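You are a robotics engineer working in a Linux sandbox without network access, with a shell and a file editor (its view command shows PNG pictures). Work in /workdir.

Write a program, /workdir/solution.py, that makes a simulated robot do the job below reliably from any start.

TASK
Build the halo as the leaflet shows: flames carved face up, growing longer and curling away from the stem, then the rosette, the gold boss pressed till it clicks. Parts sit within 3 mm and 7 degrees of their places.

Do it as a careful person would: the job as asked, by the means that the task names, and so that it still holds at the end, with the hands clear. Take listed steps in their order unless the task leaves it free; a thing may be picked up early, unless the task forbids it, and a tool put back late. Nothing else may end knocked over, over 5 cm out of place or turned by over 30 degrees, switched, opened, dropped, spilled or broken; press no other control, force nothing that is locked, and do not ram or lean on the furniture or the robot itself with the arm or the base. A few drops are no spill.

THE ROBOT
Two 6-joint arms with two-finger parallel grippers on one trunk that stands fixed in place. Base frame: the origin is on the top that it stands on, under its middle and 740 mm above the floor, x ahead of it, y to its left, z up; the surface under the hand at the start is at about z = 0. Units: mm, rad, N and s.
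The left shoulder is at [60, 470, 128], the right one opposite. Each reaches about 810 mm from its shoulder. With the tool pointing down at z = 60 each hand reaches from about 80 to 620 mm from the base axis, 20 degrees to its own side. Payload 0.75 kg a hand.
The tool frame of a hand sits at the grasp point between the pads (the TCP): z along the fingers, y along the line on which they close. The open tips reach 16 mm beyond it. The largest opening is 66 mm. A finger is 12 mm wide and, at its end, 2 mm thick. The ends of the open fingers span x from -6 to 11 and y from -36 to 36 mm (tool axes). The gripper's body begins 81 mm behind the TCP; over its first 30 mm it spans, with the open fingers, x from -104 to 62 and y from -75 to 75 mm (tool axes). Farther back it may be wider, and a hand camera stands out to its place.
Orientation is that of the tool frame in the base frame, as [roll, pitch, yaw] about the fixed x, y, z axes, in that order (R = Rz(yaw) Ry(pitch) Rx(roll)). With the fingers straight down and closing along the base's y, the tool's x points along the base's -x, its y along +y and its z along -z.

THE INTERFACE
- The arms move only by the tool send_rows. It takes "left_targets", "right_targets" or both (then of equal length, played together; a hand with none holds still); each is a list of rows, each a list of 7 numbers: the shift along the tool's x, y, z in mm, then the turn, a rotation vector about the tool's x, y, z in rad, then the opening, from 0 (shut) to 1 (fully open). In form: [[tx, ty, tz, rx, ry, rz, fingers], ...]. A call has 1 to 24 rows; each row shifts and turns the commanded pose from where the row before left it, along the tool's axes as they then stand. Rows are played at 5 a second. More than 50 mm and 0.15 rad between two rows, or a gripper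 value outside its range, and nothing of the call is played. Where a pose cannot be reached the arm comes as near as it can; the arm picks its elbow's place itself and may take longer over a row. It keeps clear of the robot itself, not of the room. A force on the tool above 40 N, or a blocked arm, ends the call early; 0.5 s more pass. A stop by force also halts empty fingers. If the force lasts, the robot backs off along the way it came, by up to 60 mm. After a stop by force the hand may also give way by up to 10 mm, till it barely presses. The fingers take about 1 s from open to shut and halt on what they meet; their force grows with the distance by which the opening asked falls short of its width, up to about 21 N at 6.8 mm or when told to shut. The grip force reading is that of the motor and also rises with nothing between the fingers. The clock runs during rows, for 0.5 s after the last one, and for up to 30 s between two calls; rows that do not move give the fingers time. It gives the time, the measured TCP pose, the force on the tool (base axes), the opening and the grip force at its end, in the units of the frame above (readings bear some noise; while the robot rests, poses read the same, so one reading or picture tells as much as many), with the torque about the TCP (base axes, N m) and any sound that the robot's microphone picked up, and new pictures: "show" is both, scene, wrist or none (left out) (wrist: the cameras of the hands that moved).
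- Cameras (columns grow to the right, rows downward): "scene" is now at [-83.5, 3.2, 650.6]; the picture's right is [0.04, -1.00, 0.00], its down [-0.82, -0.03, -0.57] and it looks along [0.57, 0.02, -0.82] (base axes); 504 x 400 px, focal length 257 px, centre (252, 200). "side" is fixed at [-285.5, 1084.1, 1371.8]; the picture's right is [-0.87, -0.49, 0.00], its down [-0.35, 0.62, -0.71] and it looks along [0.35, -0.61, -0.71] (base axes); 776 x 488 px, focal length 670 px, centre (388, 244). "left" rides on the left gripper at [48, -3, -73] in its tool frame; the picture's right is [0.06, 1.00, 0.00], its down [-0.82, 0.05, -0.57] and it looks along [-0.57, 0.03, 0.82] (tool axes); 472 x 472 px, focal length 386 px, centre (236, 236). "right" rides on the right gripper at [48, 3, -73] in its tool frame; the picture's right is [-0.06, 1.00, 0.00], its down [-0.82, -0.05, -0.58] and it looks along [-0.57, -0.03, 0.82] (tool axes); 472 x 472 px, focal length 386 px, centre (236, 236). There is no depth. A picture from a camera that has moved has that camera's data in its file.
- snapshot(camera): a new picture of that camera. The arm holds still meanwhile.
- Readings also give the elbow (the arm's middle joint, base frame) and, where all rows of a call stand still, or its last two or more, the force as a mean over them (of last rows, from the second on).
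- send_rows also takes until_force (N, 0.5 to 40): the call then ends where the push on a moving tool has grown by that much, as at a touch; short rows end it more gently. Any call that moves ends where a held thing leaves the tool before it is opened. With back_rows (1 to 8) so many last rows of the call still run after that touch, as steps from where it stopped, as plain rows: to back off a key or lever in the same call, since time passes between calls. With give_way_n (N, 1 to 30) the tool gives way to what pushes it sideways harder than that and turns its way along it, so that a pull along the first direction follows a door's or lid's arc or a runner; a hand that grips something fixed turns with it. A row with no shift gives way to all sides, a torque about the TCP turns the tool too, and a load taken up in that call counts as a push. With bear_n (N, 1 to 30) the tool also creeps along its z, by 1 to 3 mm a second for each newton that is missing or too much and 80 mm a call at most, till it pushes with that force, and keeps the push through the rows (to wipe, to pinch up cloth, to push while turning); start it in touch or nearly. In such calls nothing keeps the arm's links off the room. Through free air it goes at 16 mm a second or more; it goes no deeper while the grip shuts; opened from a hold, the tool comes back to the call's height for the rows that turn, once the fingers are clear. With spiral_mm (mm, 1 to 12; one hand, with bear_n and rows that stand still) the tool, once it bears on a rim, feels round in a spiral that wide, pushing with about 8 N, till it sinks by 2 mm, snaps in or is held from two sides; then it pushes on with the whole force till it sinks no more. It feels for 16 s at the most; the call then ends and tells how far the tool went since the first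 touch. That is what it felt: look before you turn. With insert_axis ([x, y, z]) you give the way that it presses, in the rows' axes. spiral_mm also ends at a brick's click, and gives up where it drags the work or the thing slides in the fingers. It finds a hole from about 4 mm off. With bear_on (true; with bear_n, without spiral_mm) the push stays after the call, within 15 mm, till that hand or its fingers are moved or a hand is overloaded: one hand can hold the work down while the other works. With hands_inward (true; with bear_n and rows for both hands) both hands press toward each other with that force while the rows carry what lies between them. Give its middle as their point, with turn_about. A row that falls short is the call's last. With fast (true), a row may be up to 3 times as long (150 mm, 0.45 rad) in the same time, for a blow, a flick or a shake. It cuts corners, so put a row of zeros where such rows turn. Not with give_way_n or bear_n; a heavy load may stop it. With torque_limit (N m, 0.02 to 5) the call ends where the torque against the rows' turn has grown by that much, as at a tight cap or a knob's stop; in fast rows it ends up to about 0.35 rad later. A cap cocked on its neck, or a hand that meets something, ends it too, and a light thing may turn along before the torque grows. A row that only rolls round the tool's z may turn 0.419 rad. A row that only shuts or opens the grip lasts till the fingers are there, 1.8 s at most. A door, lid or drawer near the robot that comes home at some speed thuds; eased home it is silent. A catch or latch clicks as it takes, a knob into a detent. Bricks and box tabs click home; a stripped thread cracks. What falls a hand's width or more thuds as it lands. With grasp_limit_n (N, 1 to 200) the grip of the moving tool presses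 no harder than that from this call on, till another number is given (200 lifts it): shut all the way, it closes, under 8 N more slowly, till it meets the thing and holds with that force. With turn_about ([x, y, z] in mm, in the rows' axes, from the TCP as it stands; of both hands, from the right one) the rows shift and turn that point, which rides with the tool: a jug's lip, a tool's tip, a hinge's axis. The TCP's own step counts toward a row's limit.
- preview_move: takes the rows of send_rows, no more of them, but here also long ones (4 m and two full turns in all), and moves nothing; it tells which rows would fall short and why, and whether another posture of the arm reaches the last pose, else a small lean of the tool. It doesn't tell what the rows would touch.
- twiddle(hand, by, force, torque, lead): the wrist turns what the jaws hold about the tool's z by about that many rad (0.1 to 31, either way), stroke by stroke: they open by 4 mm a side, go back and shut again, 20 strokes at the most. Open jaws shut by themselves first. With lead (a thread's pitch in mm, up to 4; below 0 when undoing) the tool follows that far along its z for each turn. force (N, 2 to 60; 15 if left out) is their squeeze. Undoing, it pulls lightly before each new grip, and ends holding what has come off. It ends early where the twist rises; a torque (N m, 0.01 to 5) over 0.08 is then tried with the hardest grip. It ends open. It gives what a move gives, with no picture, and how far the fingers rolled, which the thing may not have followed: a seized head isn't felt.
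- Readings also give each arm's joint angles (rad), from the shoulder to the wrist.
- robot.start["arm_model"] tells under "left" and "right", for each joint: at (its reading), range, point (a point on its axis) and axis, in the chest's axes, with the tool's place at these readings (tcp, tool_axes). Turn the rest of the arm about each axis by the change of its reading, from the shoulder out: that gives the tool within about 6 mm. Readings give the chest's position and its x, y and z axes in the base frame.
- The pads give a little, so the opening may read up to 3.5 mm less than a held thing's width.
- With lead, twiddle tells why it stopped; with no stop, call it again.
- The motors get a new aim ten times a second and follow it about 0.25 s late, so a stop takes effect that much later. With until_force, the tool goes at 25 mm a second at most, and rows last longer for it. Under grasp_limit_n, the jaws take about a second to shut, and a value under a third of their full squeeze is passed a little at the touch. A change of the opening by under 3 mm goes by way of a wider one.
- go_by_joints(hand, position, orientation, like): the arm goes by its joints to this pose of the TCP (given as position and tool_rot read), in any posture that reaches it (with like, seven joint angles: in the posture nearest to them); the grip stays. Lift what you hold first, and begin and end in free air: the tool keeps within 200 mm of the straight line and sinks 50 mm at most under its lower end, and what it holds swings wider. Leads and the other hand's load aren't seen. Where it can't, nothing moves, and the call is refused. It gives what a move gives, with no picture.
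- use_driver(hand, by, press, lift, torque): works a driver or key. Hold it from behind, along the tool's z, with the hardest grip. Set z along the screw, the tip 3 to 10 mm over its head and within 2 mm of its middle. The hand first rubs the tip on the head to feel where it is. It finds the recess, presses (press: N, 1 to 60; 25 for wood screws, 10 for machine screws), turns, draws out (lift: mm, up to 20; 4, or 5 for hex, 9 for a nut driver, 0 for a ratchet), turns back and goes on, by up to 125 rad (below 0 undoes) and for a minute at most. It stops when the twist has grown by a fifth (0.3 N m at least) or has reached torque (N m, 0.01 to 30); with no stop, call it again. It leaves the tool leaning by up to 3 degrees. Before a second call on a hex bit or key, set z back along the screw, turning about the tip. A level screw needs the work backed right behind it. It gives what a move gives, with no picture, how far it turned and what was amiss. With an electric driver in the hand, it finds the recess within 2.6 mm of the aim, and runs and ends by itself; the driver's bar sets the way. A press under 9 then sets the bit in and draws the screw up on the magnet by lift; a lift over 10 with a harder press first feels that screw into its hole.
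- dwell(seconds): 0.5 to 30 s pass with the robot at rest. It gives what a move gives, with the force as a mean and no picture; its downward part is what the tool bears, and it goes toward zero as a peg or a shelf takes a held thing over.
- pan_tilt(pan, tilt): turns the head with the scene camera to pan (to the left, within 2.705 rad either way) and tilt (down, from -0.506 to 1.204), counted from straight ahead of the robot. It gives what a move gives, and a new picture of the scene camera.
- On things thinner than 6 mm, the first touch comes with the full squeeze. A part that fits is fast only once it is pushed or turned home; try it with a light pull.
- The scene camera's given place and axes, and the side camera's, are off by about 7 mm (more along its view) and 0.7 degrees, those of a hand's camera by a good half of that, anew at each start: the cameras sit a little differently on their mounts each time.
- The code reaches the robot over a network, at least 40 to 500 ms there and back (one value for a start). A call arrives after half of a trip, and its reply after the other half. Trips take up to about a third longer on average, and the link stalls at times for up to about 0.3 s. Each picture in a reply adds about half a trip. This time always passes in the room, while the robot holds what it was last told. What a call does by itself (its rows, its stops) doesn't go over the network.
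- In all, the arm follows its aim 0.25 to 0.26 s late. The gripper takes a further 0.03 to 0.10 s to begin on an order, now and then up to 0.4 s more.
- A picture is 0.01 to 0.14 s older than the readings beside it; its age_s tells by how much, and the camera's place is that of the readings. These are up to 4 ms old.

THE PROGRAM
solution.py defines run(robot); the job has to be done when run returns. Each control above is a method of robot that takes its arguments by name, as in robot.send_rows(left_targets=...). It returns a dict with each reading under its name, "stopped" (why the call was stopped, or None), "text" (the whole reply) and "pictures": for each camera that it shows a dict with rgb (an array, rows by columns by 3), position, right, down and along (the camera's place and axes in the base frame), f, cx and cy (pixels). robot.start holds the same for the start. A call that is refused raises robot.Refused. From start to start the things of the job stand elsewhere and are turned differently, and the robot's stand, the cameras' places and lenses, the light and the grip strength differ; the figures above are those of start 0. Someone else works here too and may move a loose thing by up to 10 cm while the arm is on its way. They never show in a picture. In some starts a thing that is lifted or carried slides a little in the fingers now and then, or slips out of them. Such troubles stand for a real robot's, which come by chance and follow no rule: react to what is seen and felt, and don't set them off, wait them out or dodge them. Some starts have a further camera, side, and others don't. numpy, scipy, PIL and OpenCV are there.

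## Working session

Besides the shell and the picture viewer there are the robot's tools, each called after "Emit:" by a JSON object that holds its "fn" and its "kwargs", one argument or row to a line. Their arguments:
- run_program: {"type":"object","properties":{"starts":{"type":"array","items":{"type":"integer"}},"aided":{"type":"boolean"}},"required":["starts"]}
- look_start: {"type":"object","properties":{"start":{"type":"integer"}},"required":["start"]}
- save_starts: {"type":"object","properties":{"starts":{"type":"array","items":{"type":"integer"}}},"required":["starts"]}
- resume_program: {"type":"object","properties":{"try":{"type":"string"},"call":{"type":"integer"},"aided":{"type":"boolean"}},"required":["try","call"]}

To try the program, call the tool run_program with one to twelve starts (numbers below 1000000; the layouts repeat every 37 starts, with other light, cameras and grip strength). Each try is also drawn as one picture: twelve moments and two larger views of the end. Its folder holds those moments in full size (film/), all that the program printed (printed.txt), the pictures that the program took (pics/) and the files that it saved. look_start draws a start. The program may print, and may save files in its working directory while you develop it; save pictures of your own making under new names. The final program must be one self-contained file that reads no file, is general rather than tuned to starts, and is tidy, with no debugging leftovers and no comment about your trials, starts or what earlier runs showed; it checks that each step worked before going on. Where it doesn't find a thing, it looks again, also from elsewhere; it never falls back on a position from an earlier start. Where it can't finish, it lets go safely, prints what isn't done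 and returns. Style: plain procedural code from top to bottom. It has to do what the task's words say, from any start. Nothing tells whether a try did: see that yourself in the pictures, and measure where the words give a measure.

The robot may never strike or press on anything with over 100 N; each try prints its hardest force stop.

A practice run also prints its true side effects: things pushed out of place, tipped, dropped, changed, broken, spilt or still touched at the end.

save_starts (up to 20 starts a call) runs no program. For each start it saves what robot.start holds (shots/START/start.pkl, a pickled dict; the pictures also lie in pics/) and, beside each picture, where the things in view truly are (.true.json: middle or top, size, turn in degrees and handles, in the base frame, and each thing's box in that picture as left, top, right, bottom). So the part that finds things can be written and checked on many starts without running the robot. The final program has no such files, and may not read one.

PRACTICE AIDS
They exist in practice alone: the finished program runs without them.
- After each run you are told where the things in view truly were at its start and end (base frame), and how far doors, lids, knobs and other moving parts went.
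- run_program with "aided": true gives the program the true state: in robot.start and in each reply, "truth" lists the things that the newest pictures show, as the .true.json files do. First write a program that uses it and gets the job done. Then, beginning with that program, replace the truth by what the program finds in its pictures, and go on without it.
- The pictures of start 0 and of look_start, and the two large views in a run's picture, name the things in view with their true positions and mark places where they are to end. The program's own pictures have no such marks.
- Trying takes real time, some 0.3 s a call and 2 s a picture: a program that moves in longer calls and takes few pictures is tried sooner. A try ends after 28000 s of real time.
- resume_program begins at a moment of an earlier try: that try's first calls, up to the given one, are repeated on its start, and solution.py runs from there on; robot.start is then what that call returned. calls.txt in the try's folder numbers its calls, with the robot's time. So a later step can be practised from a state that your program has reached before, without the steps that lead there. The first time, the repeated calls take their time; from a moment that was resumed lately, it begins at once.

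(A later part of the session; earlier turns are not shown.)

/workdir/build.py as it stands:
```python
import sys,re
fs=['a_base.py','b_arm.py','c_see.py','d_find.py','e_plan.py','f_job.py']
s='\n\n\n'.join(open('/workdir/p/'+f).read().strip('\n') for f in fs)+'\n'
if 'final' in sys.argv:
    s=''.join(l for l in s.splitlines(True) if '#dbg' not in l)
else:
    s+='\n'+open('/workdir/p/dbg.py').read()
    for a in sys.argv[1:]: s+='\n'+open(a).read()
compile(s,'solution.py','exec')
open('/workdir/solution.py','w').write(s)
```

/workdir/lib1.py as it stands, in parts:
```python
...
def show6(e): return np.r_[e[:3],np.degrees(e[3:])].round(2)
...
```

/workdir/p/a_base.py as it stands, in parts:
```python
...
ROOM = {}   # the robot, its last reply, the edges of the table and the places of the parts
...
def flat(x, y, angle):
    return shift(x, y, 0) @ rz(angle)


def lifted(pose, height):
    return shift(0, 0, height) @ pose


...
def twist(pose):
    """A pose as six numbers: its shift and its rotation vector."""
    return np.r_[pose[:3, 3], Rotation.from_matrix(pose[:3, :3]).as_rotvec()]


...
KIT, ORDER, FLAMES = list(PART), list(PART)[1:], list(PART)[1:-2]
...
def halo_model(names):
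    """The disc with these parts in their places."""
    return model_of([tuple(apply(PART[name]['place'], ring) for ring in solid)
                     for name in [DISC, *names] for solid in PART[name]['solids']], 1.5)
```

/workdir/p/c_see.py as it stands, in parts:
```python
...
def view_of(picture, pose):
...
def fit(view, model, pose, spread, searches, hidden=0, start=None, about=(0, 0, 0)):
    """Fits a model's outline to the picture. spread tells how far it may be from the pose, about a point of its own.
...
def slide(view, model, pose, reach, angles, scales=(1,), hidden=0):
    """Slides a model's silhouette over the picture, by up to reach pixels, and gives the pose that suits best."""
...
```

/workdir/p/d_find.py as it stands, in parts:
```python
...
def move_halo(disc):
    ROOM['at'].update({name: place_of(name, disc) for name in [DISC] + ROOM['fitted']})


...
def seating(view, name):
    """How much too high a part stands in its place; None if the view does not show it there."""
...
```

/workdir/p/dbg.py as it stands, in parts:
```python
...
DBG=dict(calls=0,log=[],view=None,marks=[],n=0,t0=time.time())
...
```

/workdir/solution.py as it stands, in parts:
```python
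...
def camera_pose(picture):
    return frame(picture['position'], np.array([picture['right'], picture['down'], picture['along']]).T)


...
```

View /workdir/v/m.png

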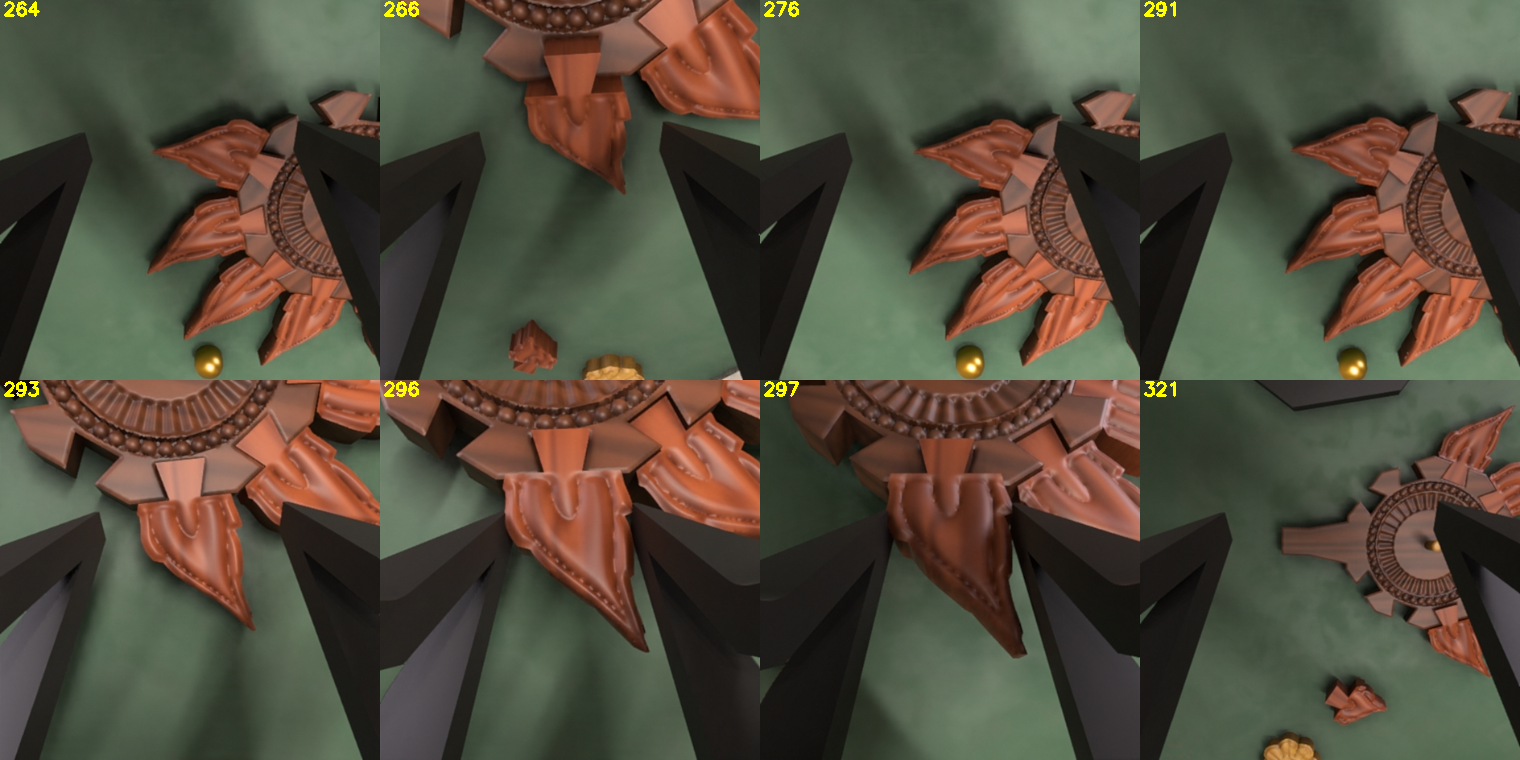

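```bash
cd /workdir && grep -n "^def fit" -A12 p/c_see.py | cut -c1-170; grep -n "^def view_of" -A8 p/c_see.py | cut -c1-150; grep -n "^def hand_view" -A5 p/d_find.py; grep -n "nose\|hinge" p/a_base.py | cut -c1-170; python3 build.py; cat > /tmp/an5.py <<'E'
import json,cv2,numpy as np,os
os.chdir('/tmp')
import solution as S
from solution import *
S.dbg_note=lambda*a:print(*a);DBG['draw']=False
def load(n,hand):
    f=f'/workdir/runs/047_start268/pics/{n}_{hand}';p=json.load(open(f+'.json'));p['rgb']=cv2.imread(f+'.png')[...,::-1];return p
ROOM.update(at={},fitted=ORDER[:4],last={})
name='right medium flame'
try: ROOM.update({k:v for k,v in __import__('pickle').load(open('/workdir/runs/043_start222/state210.pkl','rb'))[1].items() if k not in('at','fitted','last')})
except Exception as e: print(e)
for n,h in ((260,'left'),(266,'right'),(272,'right'),(264,'right'),(293,'right'),(291,'right')):
    p=load(n,h);view=view_of(p,camera_pose(p));model=halo_model(ORDER[:4]);disc=flat(200,0,0.3)
    best=None
    for dz in (-8,0,8):
        rough=slide(view,model,lifted(disc,dz),90,np.arange(-.2,.21,.04))
        f=fit(view,model,rough,(10,10,8,.05,.05,.1),(16,12,8,6,4,3,2,2),0)
        if best is None or f['count']>best['count']: best=f
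    print(n,best['count'],round(best['share'],2),show6(twist(best['pose'])))
    move_halo(best['pose']);print('  ->',seating(view,name))
E
PYTHONPATH=/workdir python3 /tmp/an5.py
```

```text
126:def fit(view, model, pose, spread, searches, hidden=0, start=None, about=(0, 0, 0)):
127-    """Fits a model's outline to the picture. spread tells how far it may be from the pose, about a point of its own.
128-
129-    searches tells for each round how many pixels off an edge is sought.
130-    Gives the pose, the information on it, and the number and the share of outline points that agree.
131-    """
132-    expected, prior = inv(view['pose']) @ pose, np.diag(1 / np.array(spread, float) ** 2)
133-    there, back = frame(about), inv(frame(about))
134-    seen = expected if start is None else inv(view['pose']) @ start
135-    for reach in searches:
136-        points, pixels, normals = contour(view, model, seen, view['hidden'] | hidden)
137-        if len(points) < 12:
138-            return dict(pose=pose, count=0, share=0)
26:def view_of(picture, pose):
27-    image = picture['rgb'].astype(np.float32)
28-    smooth = cv2.GaussianBlur(image, (0, 0), 0.9)
29-    red, yellow = tones(smooth)
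30-    greenest = red < min(np.percentile(red, 20), np.percentile(red, 2) + 0.04)
31-    view = dict(image=image, smooth=smooth, pose=pose, lens=(picture['f'], picture['cx'] - 0.5, picture['cy'] - 0.5),
32-                table=(np.median(red[greenest]), np.median(yellow[greenest])), hidden=np.zeros(red.shape, np.uint8))
33-    return tuned(view, None)
34-
178:    grip is where the fingertips go, width what they hold there, sides from how many ways they may come, and hinge
179:    the point about which the part may tip between them. nose is the point that enters, entry how far above its
188:                grip=(min(widest + 2.2, 12.5), -1.2 * side, 2.5), width=40, sides=2, hinge=(widest, 0, 4.5),
189:                nose=(-5, 0, 0), entry=16, turns=1)
191:                          hinge=(0, 0, 4.5), nose=(0, 0, 0), entry=22, turns=8)
192:    parts[BOSS] = dict(boss_model(), place=shift(0, 0, 29), grip=(0, 0, 3.5), width=22, sides=12, hinge=(0, 0, 5.5),
193:                       nose=(0, 0, 0), entry=9, turns=12)
216:                                             grip=(max(part['hinge'][0] - 3, 0), -part['grip'][1], 2.5))Traceback (most recent call last):
  File "/tmp/an5.py", line 1, in <module>
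    import json,cv2,numpy as np,os
ModuleNotFoundError: No module named 'cv2'
```

```bash
cd /workdir && ls && wc -l p/*.py && cat p/f_job.py
```

```text
an1.py
an2.py
an3.py
an4.py
ba_disc.py
ba_fl.py
build.py
cal24_left.pkl
cal24_right.pkl
chk.py
disc.pkl
e1.py
e10.py
e10b.py
e2.py
e3.py
e4.py
e5.py
e6.py
e7.py
e8.py
e9.py
eH.py
eP.py
eR.py
eS.py
eT.py
ed.py
end040.txt
end042.txt
exp1.py
exp2.py
exp3.py
exp4.py
exp5.py
exp6.py
exp7.py
exp8.py
exp9.py
fits24.pkl
fl_init.py
flames.pkl
geo.py
kin0.py
lg.sh
lib0.py
lib1.py
log.txt
ml.py
mm.py
mont.py
ol.py
orth.pkl
p
p_old14
p_old20
p_old22
p_old26
p_old28
p_old30
p_old35
p_old37
p_old40
p_old42
pics
plot.py
r1.py
r2.py
r3.py
res.sh
runs
shots
sm.sh
solution.py
solution_040.py
solution_042.py
solution_047.py
start0
t1.py
t10.py
t11.py
t12.py
t13.py
t2.py
t3.py
t4.py
t5.py
t6.py
t7.py
t8.py
t9.py
test1.py
test2.py
tp.py
truths.py
tv.py
v
vis0.py
  238 p/a_base.py
  278 p/b_arm.py
  353 p/c_see.py
  336 p/d_find.py
   56 p/dbg.py
  165 p/e_plan.py
  598 p/f_job.py
 2024 total
# ---------------------------------------------------------------- handling

def holds(hand, name):
    return ARM[hand]['hold'] is not None and -6 < opening(hand) - PART[name]['width'] < 7


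def pivot(hand):
    """How far the held part has tipped in the fingers."""
    return slant(ARM[hand]['grasp'] @ ARM[hand]['hold'])


def firm(hand, name):
    """Whether the held part sits level in the fingers, with its widest point between the pads."""
    arm = ARM[hand]
    along, _, back = apply(inv(TIP) @ arm['hold'], PART[name]['hinge'])
    return pivot(hand) < 0.18 and back < 2.5 and (along if name in FLAMES else abs(along)) < 4.2


def check_hold(hand, name):
    """Measures how the part sits in the fingers. Tells whether it is there."""
    if not holds(hand, name):
        return False
    (view, hidden), part = background(hand_view(hand), name), PART[name]
    expected = tool(hand) @ ARM[hand]['hold']
    spread = (3, 3, 2, 0.05, 0.07, 0.08) if name in FLAMES else (3, 2, 1, 0.02, 0.02 if name == BOSS else 0.06, 0.06)
    found = fit(view, part, expected, spread, (16, 12, 8, 5, 3, 2, 2), hidden)
    if not good(found, 0.8):
        rough = slide(view, part, expected, 50, np.arange(-0.2, 0.21, 0.05), hidden=hidden)
        again = fit(view, part, rough, 2 * np.array(spread), (20, 16, 12, 8, 5, 3, 2, 2), hidden)
        found = max(found, again, key=lambda result: result['count'])
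    dbg_note('   hold', found['count'], round(found['share'], 2), show6(twist(inv(expected) @ found['pose'])), 'vs grasp', show6(twist(ARM[hand]['grasp'] @ inv(tool(hand)) @ found['pose']))) #dbg
    if good(found, 0.55):
        ARM[hand]['hold'] = inv(tool(hand)) @ found['pose']
    return good(found, 0.55)


def check_tipping(hand, name, before):
    """Measures how the held part has tipped since its hold was this one; it may be half hidden by now."""
    (view, hidden), part = background(hand_view(hand), name), PART[name]
    spread = (0.06, 0.06, 0.06, 0.01, 0.1, 0.02)
    found = fit(view, part, tool(hand) @ before, spread, (16, 12, 8, 5, 3, 2, 2), hidden,
                tool(hand) @ ARM[hand]['hold'], part['hinge'])
    dbg_note('   tipping', found['count'], round(found['share'], 2), 'vs grasp', show6(twist(ARM[hand]['grasp'] @ inv(tool(hand)) @ found['pose']))) #dbg
    if good(found, 0.7):
        ARM[hand]['hold'] = inv(tool(hand)) @ found['pose']
    return good(found, 0.7)


def let_go(hand, name, room=8, look=False):
    """Opens the fingers by so much more than the part's width and lifts them straight off it."""
    arm = ARM[hand]
    set_grip(hand, min(max(opening(hand) + 2, PART[name]['width']) + room, FULL_OPENING))
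    arm['hold'] = None
    above = joints_for(hand, lifted(tool(hand), 18))
    path = line(hand, arm['q'], above, 4) + line(hand, above, joints_for(hand, lifted(tool(hand), 45)), 14)
    drive(hand, path, look=look)


def lose(hand, name):
    print('The', PART[name]['real'], 'has slipped out of the fingers.')
    ARM[hand]['hold'] = None


def take(hand, name, grasp):
    """Comes down on a part, looking on the way, and shuts the fingers on it. Tells whether they hold it."""
    arm = ARM[hand]
    say('pick', name, hand, show6(twist(grasp @ DOWN))) #dbg
    arm['grip'] = open_width(name)
    arrived = travel(hand, lifted(ROOM['at'][name] @ grasp, 30), look=True, still=3)
    for _ in range(3):
        pose = sight(hand, name) if arrived else None
        if pose is None:
            forget(name)
            return False
        ROOM['at'][name] = resting(pose)
        pose = frame(pose[:3, 3], resting(pose)[:3, :3])
        if not can_take(hand, name, pose, grasp, -1):
            return False
        error = gap(tool(hand), pose @ grasp)
        if norm(error[:2]) < 6 and norm(error[3:]) < 0.1:
            break
        arrived = move(hand, lifted(pose @ grasp, 30), look=True, still=3)
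    forget(name)
    if not (arrived and move(hand, pose @ grasp, 6)) or norm(gap(tool(hand) @ TIP, pose @ grasp @ TIP)[:3]) > 6:
        move(hand, lifted(tool(hand), 45))
        return False
    set_grip(hand, 0)
    arm.update(hold=inv(tool(hand)) @ pose, grasp=grasp, part=name)
    if not holds(hand, name):
        let_go(hand, name)
    return holds(hand, name)


def pick(hand, name, grasp):
    """Takes a part and lifts it. Tells whether it is in the fingers and was measured there."""
    if not take(hand, name, grasp):
        return False
    move(hand, lifted(tool(hand), 35), 10, look=True)
    if check_hold(hand, name):
        return True
    put_back(hand)
    ROOM['at'].pop(name, None)
    return False


def put(hand, name, spot):
    """Lays the held part down at a spot; the table levels it. Tells whether it got there."""
    arm = ARM[hand]
    say('put', name, hand, show6(twist(spot))) #dbg
    if holds(hand, name):
        travel(hand, raised(spot @ arm['grasp']), look=True)
        check_hold(hand, name)
    if not holds(hand, name):
        lose(hand, name)
        return False
    held = level(spot @ arm['grasp'] @ arm['hold'])
    pose = spot @ inv(held) @ spot @ arm['grasp']
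    if not reaches(hand, pose):
        pose, spot = spot @ arm['grasp'], held
    move(hand, pose, 8)
    let_go(hand, name)
    ROOM['at'][name] = spot
    return True


def put_back(hand):
    """Lays what the hand holds down where it was taken from, or on a free spot if it leant on something there."""
    name = ARM[hand]['part']
    spots = [ROOM['last'][PART[name]['real']]]
    if spots[0][2, 3] != 0:
        spots = free_spots(name, spots[0], hand, ARM[hand]['grasp']) + spots
    put(hand, name, spots[0])


def fingertip_poses(point):
    """The hands and tool poses that put the shut fingertips on a point, the easiest first."""
    for lean in [(0, 0, 0)] + [way for size in (0.2, 0.4, 0.6) for way in circle(size, 0, 8)]:
        for hand in nearest_hands(point):
            for yaw in (0, 0.8, -0.8, 1.6, -1.6):
                pose = frame(point, turn(lean)) @ rz(azimuth(hand, point) + yaw) @ DOWN @ inv(TIP)
                if reaches(hand, pose, 2):
                    yield hand, pose


def stroke(ways, depths=(0,)):
    """Draws the shut fingertips along the first of these ways, each a start and a step, that a hand can go.

    They are aimed lower by one depth after the other, until they bear on something.
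    """
    for start, step in ways:
        for hand, pose in fingertip_poses(start):
            end = frame(step) @ pose
            if reaches(hand, end):
                say('stroke', hand, start, step) #dbg
                set_grip(hand, 0)
                if not travel(hand, lifted(pose, 25), still=4):
                    return
                for depth in depths:
                    if not move(hand, lifted(pose, -depth), 4) or push_on(hand) > 11:
                        break
                move(hand, lifted(end, -depth), 4)
                move(hand, lifted(end, 40), 6, still=0)
                return


def drag(name):
    """Drags a part that the fingers cannot get round into the open, with the fingertips on its top."""
    top = apply(ROOM['at'][name], PART[name]['centre'] * [1, 1, 2])
    outline = apply(level(ROOM['at'][name]), PART[name]['footprint'])
    steps = [step for step in circle(40, 0, 16) if clearance(outline + step) > -8]
    steps.sort(key=lambda step: -min(room_at((top + step)[:2], name), 60)
               + 0.3 * abs(off_shoulders(top + step) - 360))
    say('nudge', name) #dbg
    stroke([(top + ahead * step, step) for ahead in (0, 0.25) for step in steps], range(-3, 10, 2))
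    forget(name)


def rake(place):
    """Pushes what is perched at a place off the parts under it. The fingertips pass just above their tops."""
    place, peg = np.r_[place[:2], 20], ROOM['at'][DISC][:2, 3]
    hub = 36 if ROSETTE in ROOM['fitted'] else 16
    ways = [way for way in circle(1, 0, 16) if clearance(place + np.outer((40, 80), way)) > 20
            and norm((place + np.outer(range(-45, 50, 5), way))[:, :2] - peg, axis=1).min() > hub]
    ways.sort(key=lambda way: -min(room_at((place + 60 * way)[:2], None), 40) - 0.2 * way[:2] @ (place[:2] - peg))
    say('rake', place) #dbg
    stroke([(place - 45 * way, 90 * way) for way in ways])


def dislodge(name):
    """Gets a part that cannot be taken as it lies into the open."""
    if perched(name) and not in_place(name):
        place = middle(name)
        forget(name)
        rake(place)
    else:
        drag(name)


def set_aside(name):
    """Moves a part to a free spot from which it can be fitted later, or be turned over."""
    grasp, pose = working_grasps(name)[0], ROOM['at'][name]
    hands = [hand for hand in nearest_hands(middle(name))
             if name not in FLAMES or reaches(hand, place_of(name, ROOM['site']) @ grasp)]
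    plan = plan_move(name, [spot for hand in hands for spot in free_spots(name, pose, hand, grasp)])
    if plan is None:
        dislodge(name)
    elif pick(plan[0], name, plan[1]):
        put(plan[0], name, plan[2])


def turn_up(name):
    """Takes a part that lies wrongly to a free spot, tips it past its balance there and lets it fall face up."""
    plan = None if perched(name) else plan_tipping(name)
    if plan is None:
        set_aside(name)
        return
    hand, grasp, spot = plan
    release, fall = tipped(name, grasp)
    if not take(hand, name, grasp):
        return
    say('turn up', name, hand, show6(twist(spot)), joints_for(hand, spot @ release)) #dbg
    travel(hand, lifted(spot @ release, 70), still=0)
    if holds(hand, name):
        move(hand, spot @ release, 10)
        ROOM['last'][PART[name]['real']], ARM[hand]['hold'] = spot, None
    else:
        lose(hand, name)
    set_grip(hand, FULL_OPENING if PART[name]['real'] != BOSS else open_width(name))
    away = frame(25 * spot[:3, :3] @ fall) @ tool(hand)
    move(hand, away, 8, still=0)
    move(hand, lifted(away, 60), still=0)


def take_stock(wanted):
    """Surveys the table and turns face up what lies otherwise. Tells whether the wanted parts lie ready."""
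    for attempt in range(10):
        if survey(wanted):
            wrong = [name for name in loose() if name not in KIT]
            if not wrong:
                return True
            if perched(wrong[0]) and attempt % 2:
                dislodge(wrong[0])
            else:
                turn_up(wrong[0])
        elif ROOM['heaps'] and missing(ROOM['last']):
            lost_at = ROOM['last'][missing(ROOM['last'])[0]][:3, 3]
            rake(min(ROOM['heaps'], key=lambda heap: norm(heap - lost_at)))
        else:
            break
    return False


# ---------------------------------------------------------------- fitting

MOST_BIAS = np.array([4, 4, 5, 0.02, 0.02, 0.02])


def see_halo(hand, name, wide=False):
    """Measures the disc past the part that is being fitted, and updates the places of all that is on it."""
    view, disc, hold = hand_view(hand), ROOM['at'][DISC], ARM[hand]['hold']
    hidden = cover(view, PART[name], place_of(name, disc) if hold is None else tool(hand) @ hold, 13)
    for other in loose():
        hidden |= cover(view, PART[other], ROOM['at'][other], 13)
    model = halo_model([other for other in ROOM['fitted'] if other in FLAMES and other != name])
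    starts = [None, slide(view, model, disc, 30, (-0.06, -0.03, 0, 0.03, 0.06), hidden=hidden)] if wide else [None]
    found = max((fit(view, model, disc, (4, 4, 0.4, 0.003, 0.003, 0.05), (12, 8, 6, 4, 3, 2, 2), hidden, start)
                 for start in starts), key=lambda result: result['count'])
    dbg_note('   halo', found['count'], round(found['share'], 2), show6(twist(inv(disc) @ found['pose'])), show6(twist(found['pose']))) #dbg
    lying = good(found, 0.55) and abs(found['pose'][2, 3]) < 4 and slant(found['pose']) < 0.03
    if lying:
        move_halo(lifted(level(found['pose']), found['pose'][2, 3]))
    return lying


def astray(hand, name, turns):
    """How far the nose of the held part is from where it belongs, in base axes."""
    nose = frame(PART[name]['nose'])
    return gap(tool(hand) @ ARM[hand]['hold'] @ nose, place_of(name, ROOM['at'][DISC], turns) @ nose)


def feel_home(hand, name, turns):
    """Lines the held part up and lets it down under a light load, stirring, for as long as it sinks.

    A push makes the soft arm slide outward, so the aim goes inward with it. How far the part skids as it lands is
    allowed for at its next landing. Gives how high the part still stands.
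    """
    arm, entry, nose = ARM[hand], PART[name]['entry'], frame(PART[name]['nose'])
    inward = rz(azimuth(hand, ROOM['at'][DISC][:3, 3]))[:3, 0] * -0.45
    hold, off, bias, stalls, corrections = arm['hold'], astray(hand, name, turns), np.zeros(6), 0, 0
    hinge, skid = apply(hold, PART[name]['hinge']), np.zeros(3)
    for step in range(28):
        height = off[2]
        aloft, inside = height > entry + 1, height < entry - 2.5
        lining_up = step == 0 or (not inside and norm(off[:2]) > (1.1 + 0.1 * corrections if aloft else 2.2))
        touching, landing = not (aloft and lining_up), aloft and not lining_up
        if aloft:
            skid = arm['skids'][name] * landing
        push = 0 if lining_up else 2 if aloft else 4.5 if inside else 2.7
        wanted = (entry + 3 if aloft else height + 1) if lining_up else min(height, entry) - push
        goal = lifted(place_of(name, ROOM['at'][DISC], turns), wanted) @ nose
        aim = frame(goal[:3, 3] + bias[:3] - skid + inward * min(push, 2.7), turn(bias[3:]) @ goal[:3, :3])
        aim = aim @ inv(arm['hold'] @ nose)
        if leeway(hand, joints_for(hand, aim)) < -4:
            break
        complete = stir(hand, aim, 1.6, calm=8 * landing, look=touching)
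        if touching and holds(hand, name):
            if (name == BOSS or not check_tipping(hand, name, hold)) and check_hold(hand, name):
                hold = arm['hold']
            see_halo(hand, name)
        if not holds(hand, name):
            break
        off = astray(hand, name, turns)
        if landing and off[2] <= entry + 1:
            arm['skids'][name] = (skid + off[:3] * [0.7, 0.7, 0]).clip(-3, 3)
        if off[2] > entry + 1:
            gains = [0.5, 0.5, 0.5, 0.3, 0.3, 0.3]
        else:
            gains = [0.35 * (off[2] > entry - 2.5 and not aloft)] * 2 + [0] * 4
        bias = (bias - (off - [0, 0, wanted, 0, 0, 0]) * gains).clip(-MOST_BIAS, MOST_BIAS)
        dbg_note('   off', step, 'L' if lining_up else 'P', show6(twist(inv(place_of(name, ROOM['at'][DISC], turns) @ nose) @ tool(hand) @ arm['hold'] @ nose)), 'out %.1f' % (off[:3] @ inward / -0.45), 'bias', bias[:3], 'skid', skid, 'grasp', show6(twist(arm['grasp'] @ arm['hold']))) #dbg
        corrections += lining_up
        stalls = 0 if height - off[2] > 0.7 else stalls + (not lining_up)
        slipping = (pivot(hand) > (0.35 if off[2] < entry - 5 else 0.24)
                    or norm(apply(arm['hold'], PART[name]['hinge']) - hinge) > 5)
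        home = off[2] < 1.5 or (name == BOSS and ROOM['clicked'])
        if home or stalls > (1 if off[2] < entry - 8 else 3) or corrections > 12 or slipping or not complete:
            break
    return off[2]


def insert(hand, name, turns):
    """Brings the held part into its slot, or over the peg. Tells whether it is in far enough to be let go."""
    arm, entry = ARM[hand], PART[name]['entry']
    for _ in range(3):
        say('insert', name, hand) #dbg
        above = lifted(place_of(name, ROOM['at'][DISC], turns), entry + 35)
        travel(hand, raised(above @ arm['grasp']), look=True, still=3)
        if not (check_hold(hand, name) and firm(hand, name) and see_halo(hand, name, wide=True)):
            return False
        pose = place_of(name, ROOM['at'][DISC], turns) @ inv(arm['hold'])
        if not reaches(hand, pose, -3):
            return False
        move(hand, lifted(pose, entry + 8), 8, still=0)
        deep = feel_home(hand, name, turns) < 0.55 * entry
        if deep or (name == BOSS and ROOM['clicked']) or not holds(hand, name):
            return holds(hand, name)
        stalled = tool(hand)
        move(hand, lifted(stalled, 16), 3, look=True)
        if holds(hand, name) and not see_halo(hand, name):
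            # The halo has come up with the part, so the part is in.
            say('hooked') #dbg
            move(hand, stalled, 3)
            return True
    return False


def straighten(hand):
    """Uses the flame just fitted as a handle to slide the halo back onto its site."""
    error = gap(ROOM['site'], ROOM['at'][DISC])
    if 4 < norm(error[:2]) + 150 * abs(error[5]) < 40:
        change = level(ROOM['site']) @ inv(level(ROOM['at'][DISC]))
        if leeway(hand, joints_for(hand, change @ tool(hand))) > -2:
            say('straighten', show6(error)) #dbg
            stir(hand, change @ tool(hand), 0.5)
            move_halo(change @ ROOM['at'][DISC])


def press_to_click(hand):
    """Bears down little by little until the boss clicks, then eases off. Much more force would spring it again."""
    arm = ARM[hand]
    start = arm['aim']
    for depth in range(3, 25, 3):
        aim = inverse(hand, lifted(forward(hand, start), -depth))
        complete = send(hand, line(hand, arm['aim'], aim, 1.5), still=3)
        say('bear', depth, ROOM['clicked'], (tool(hand) @ TIP)[:3, 3], ROOM['reply'][hand + '_wrist_force']) #dbg
        if ROOM['clicked'] or not complete or push_on(hand) > 18:
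            break
    send(hand, line(hand, arm['aim'], start, 3))


def press(hand, name, pose, depth):
    """Presses with shut fingers from a pose of the tool, aiming this much lower, and comes up again."""
    ARM[hand]['grip'] = 0
    travel(hand, lifted(pose, 30), look=True, still=5)
    before = ROOM['at'][DISC]
    see_halo(hand, name)
    pose = ROOM['at'][DISC] @ inv(before) @ pose
    move(hand, lifted(pose, 8), 8, still=0)
    if name == BOSS:
        stir(hand, lifted(pose, -2), 1.2, calm=4)
        if not ROOM['clicked']:
            press_to_click(hand)
    else:
        move(hand, lifted(pose, -depth), 2, still=4)
    say('pressed', name, show6(gap(tool(hand), pose))) #dbg
    move(hand, lifted(pose, 25), 4, still=0)


def seat(hand, name):
    """Presses a part that stands proud, or the boss till it clicks, with the hand above it. Tells if it is home."""
    for depth, allowed in ((8, 1.3), (11, 2.2), (14, 2.2), (None, 2.5)):
        see_halo(hand, name, wide=True)
        height = seating(hand_view(hand), name)
        done = ROOM['clicked'] if name == BOSS else height is not None and height < allowed
        if done or height is None or depth is None:
            return done
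        above, place = tool(hand), place_of(name, ROOM['at'][DISC])
        if name in FLAMES:
            pose = place @ shift(-7, 0, 16) @ DOWN
        else:
            top = (0, 0, 17) if name == BOSS else (0, 11, 12)
            pose = frame(place[:3, 3]) @ rz(heading(above @ DOWN)) @ frame(top) @ DOWN
        press(hand, name, pose @ inv(TIP), depth)
        ARM[hand]['grip'] = open_width(name)
        move(hand, above, look=True, still=5)


def fit_part(hand, name):
    """Fits the held part, lets go of it and checks it. Tells whether it is home."""
    if name == BOSS:
        ROOM['clicked'] = False
    turns = easiest_turns(hand, name, ARM[hand]['grasp'], ROOM['at'][DISC])
    if not insert(hand, name, turns):
        if holds(hand, name):
            print(f'The {name} did not go in and is laid down again.')
        put_back(hand)
        ROOM['at'].pop(name, None)      # so that it is looked at anew
        pinpoint_halo()
        return False
    if name in FLAMES and astray(hand, name, turns)[2] < 6:
        straighten(hand)
    if name == BOSS and not ROOM['clicked']:
        press_to_click(hand)
    ROOM['last'][name] = tool(hand) @ ARM[hand]['hold']
    let_go(hand, name, 3.5 if name in FLAMES else 5, look=True)
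    return seat(hand, name)


def reseat(name):
    """Goes back to a part that is in its place, or nearly, and seats it. Tells whether it is home."""
    poses = [lifted(place_of(name, ROOM['at'][DISC]) @ grasp, 45) for grasp in working_grasps(name)]
    hand, pose = min(((hand, pose) for hand in SIDE for pose in poses),
                     key=lambda plan: strain(*plan) + 10 * (not reaches(*plan)))
    ARM[hand]['grip'] = open_width(name)
    travel(hand, pose, look=True, still=3)
    return seat(hand, name)


# ---------------------------------------------------------------- the job

def set_out_disc():
    """Brings the disc to where both hands reach all its slots, moving aside what lies there."""
    site = ROOM['site'] = choose_site()
    if site is None:
        return False
    say('site', show6(twist(ROOM['site']))) #dbg
    for _ in range(20):
        if not take_stock(KIT):
            continue
        disc, blockers = ROOM['at'][DISC], in_the_way(DISC, site)
        if norm(gap(disc, site)[:3]) < 15 and workable(disc, 1):
            if study_disc(DISC_VIEWS[1:]):
                ROOM['site'] = level(ROOM['at'][DISC])
                return True
            continue
        if blockers:
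            set_aside(blockers[0])
            continue
        turned = [site @ rz(side * k * np.pi / 6) for k in range(1, 7) for side in (1, -1)]
        plan = plan_move(DISC, [site]) or plan_move(DISC, [spot for spot in turned if not in_the_way(DISC, spot)])
        if plan is None:
            return False
        hand, grasp, spot = plan
        if pick(hand, DISC, grasp) and put(hand, DISC, spot):
            pinpoint_halo()
    return False


def slide_halo_back():
    """Slides the halo back to its site by the peg, after clearing the way."""
    disc, site = ROOM['at'][DISC], ROOM['site']
    blockers = [other for pose in (site, frame(gap(disc, site)[:3] / 2) @ site)
                for name in [DISC] + ROOM['fitted'] for other in in_the_way(name, pose)]
    plan = plan_move(DISC, [site])
    if blockers:
        set_aside(blockers[0])
    elif plan is not None:
        hand, grasp, _ = plan
        say('slide halo', hand) #dbg
        if take(hand, DISC, grasp):
            move(hand, site @ inv(level(tool(hand) @ ARM[hand]['hold'])) @ tool(hand), 5)
            let_go(hand, DISC)
            disc = site
        move_halo(disc)
        pinpoint_halo()


def add(name):
    """Fits one part to the halo, clearing its way and trying again where a step fails. Tells whether it is home."""
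    slides = 3 if name in FLAMES and ROSETTE not in ROOM['fitted'] else 0
    for attempt in range(8):
        if not take_stock([name]):
            return False
        disc, done = ROOM['at'][DISC], False
        strayed = norm(gap(disc, ROOM['site'])[:2]) > 25
        if slides and (strayed or not workable(disc, 0, hands=1)):
            slides -= 1
            slide_halo_back()
            continue
        if strayed:
            ROOM['site'] = level(disc)
        on_top = [other for other in loose() if perched(other)]
        blockers, plan = on_top + in_the_way(name, disc), plan_fitting(name, ROOM['at'][name], disc)
        if in_place(name) and attempt % 4 < 3:
            forget(name)
            done = reseat(name)
        elif on_top and attempt % 2 == 0:
            dislodge(on_top[0])
        elif blockers or plan is None:
            set_aside((blockers + [name])[0])
        else:
            done = pick(plan[0], name, plan[1]) and fit_part(plan[0], name)
        if done:
            ROOM['fitted'].append(name)
            move_halo(ROOM['at'][DISC])
            dbg_save(name + ' done') #dbg
            return True
    return False


def review():
    """Looks the halo over with both hands, presses down what has risen, and gives the fitted parts that are not home.

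    A flame that is not home counts as loose again.
    """
    doubtful = [name for name in ROOM['fitted'] if name != BOSS]
    for hand in SIDE:
        if doubtful and look_at(hand, ROOM['at'][DISC][:3, 3], 230) is not None and see_halo(hand, BOSS, wide=True):
            heights = {name: seating(hand_view(hand), name) for name in doubtful}
            doubtful = [name for name, height in heights.items() if height is None or height > 2]
    if BOSS in ROOM['fitted'] and not ROOM['clicked']:
        doubtful.append(BOSS)
    amiss = [name for name in doubtful if not reseat(name)]
    say('review', amiss) #dbg
    for name in amiss:
        if name in FLAMES:
            ROOM['fitted'].remove(name)
            forget(name)
    return amiss


def begin(robot):
    ROOM.update(robot=robot, reply=robot.start, at={}, last={}, fitted=[], strays=[], sightings=[], spots=[],
                clicked=False)
    ROOM['head error'] = np.eye(4)
    for hand in SIDE:
        pose = read_pose(robot.start, hand)
        q = inverse(hand, pose)
        ARM[hand] = dict(aim=q, q=q, grip=FULL_OPENING, hold=None, parked=False, refused=[],
                         skids={name: np.zeros(3) for name in ORDER},
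                         calibration=np.zeros(12), mount=inv(pose) @ camera_pose(robot.start['pictures'][hand]))
    picture = robot.start['pictures']['scene']
    map_table(view_of(picture, camera_pose(picture)))


def build():
    """Builds the halo in the leaflet's order. Gives the parts that are not home.

    What is built is looked over at the end, and whenever a part will not go in.
    """
    if not (find_disc() and survey(KIT) and set_out_disc()):
        return ORDER
    dbg_save('disc set') #dbg
    for _ in range(7):
        for name in ORDER:
            if name not in ROOM['fitted'] and not add(name):
                break
        amiss = review()
        if len(ROOM['fitted']) == len(ORDER):
            break
    return [name for name in ORDER if name in amiss or name not in ROOM['fitted']]


def run(robot):
    begin(robot)
    try:
        amiss = build()
    except robot.Refused as refusal:
        print('A move was refused:', refusal)
        amiss = [name for name in ORDER if name not in ROOM['fitted']]
    for hand in SIDE:
        if ARM[hand]['hold'] is not None:
            put_back(hand)
    for hand in SIDE:
        if not ARM[hand]['parked']:
            park(hand)
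    print('Not done: ' + ', '.join(amiss) if amiss else 'The halo is built and the boss has clicked.')
    dbg_end() #dbg
```

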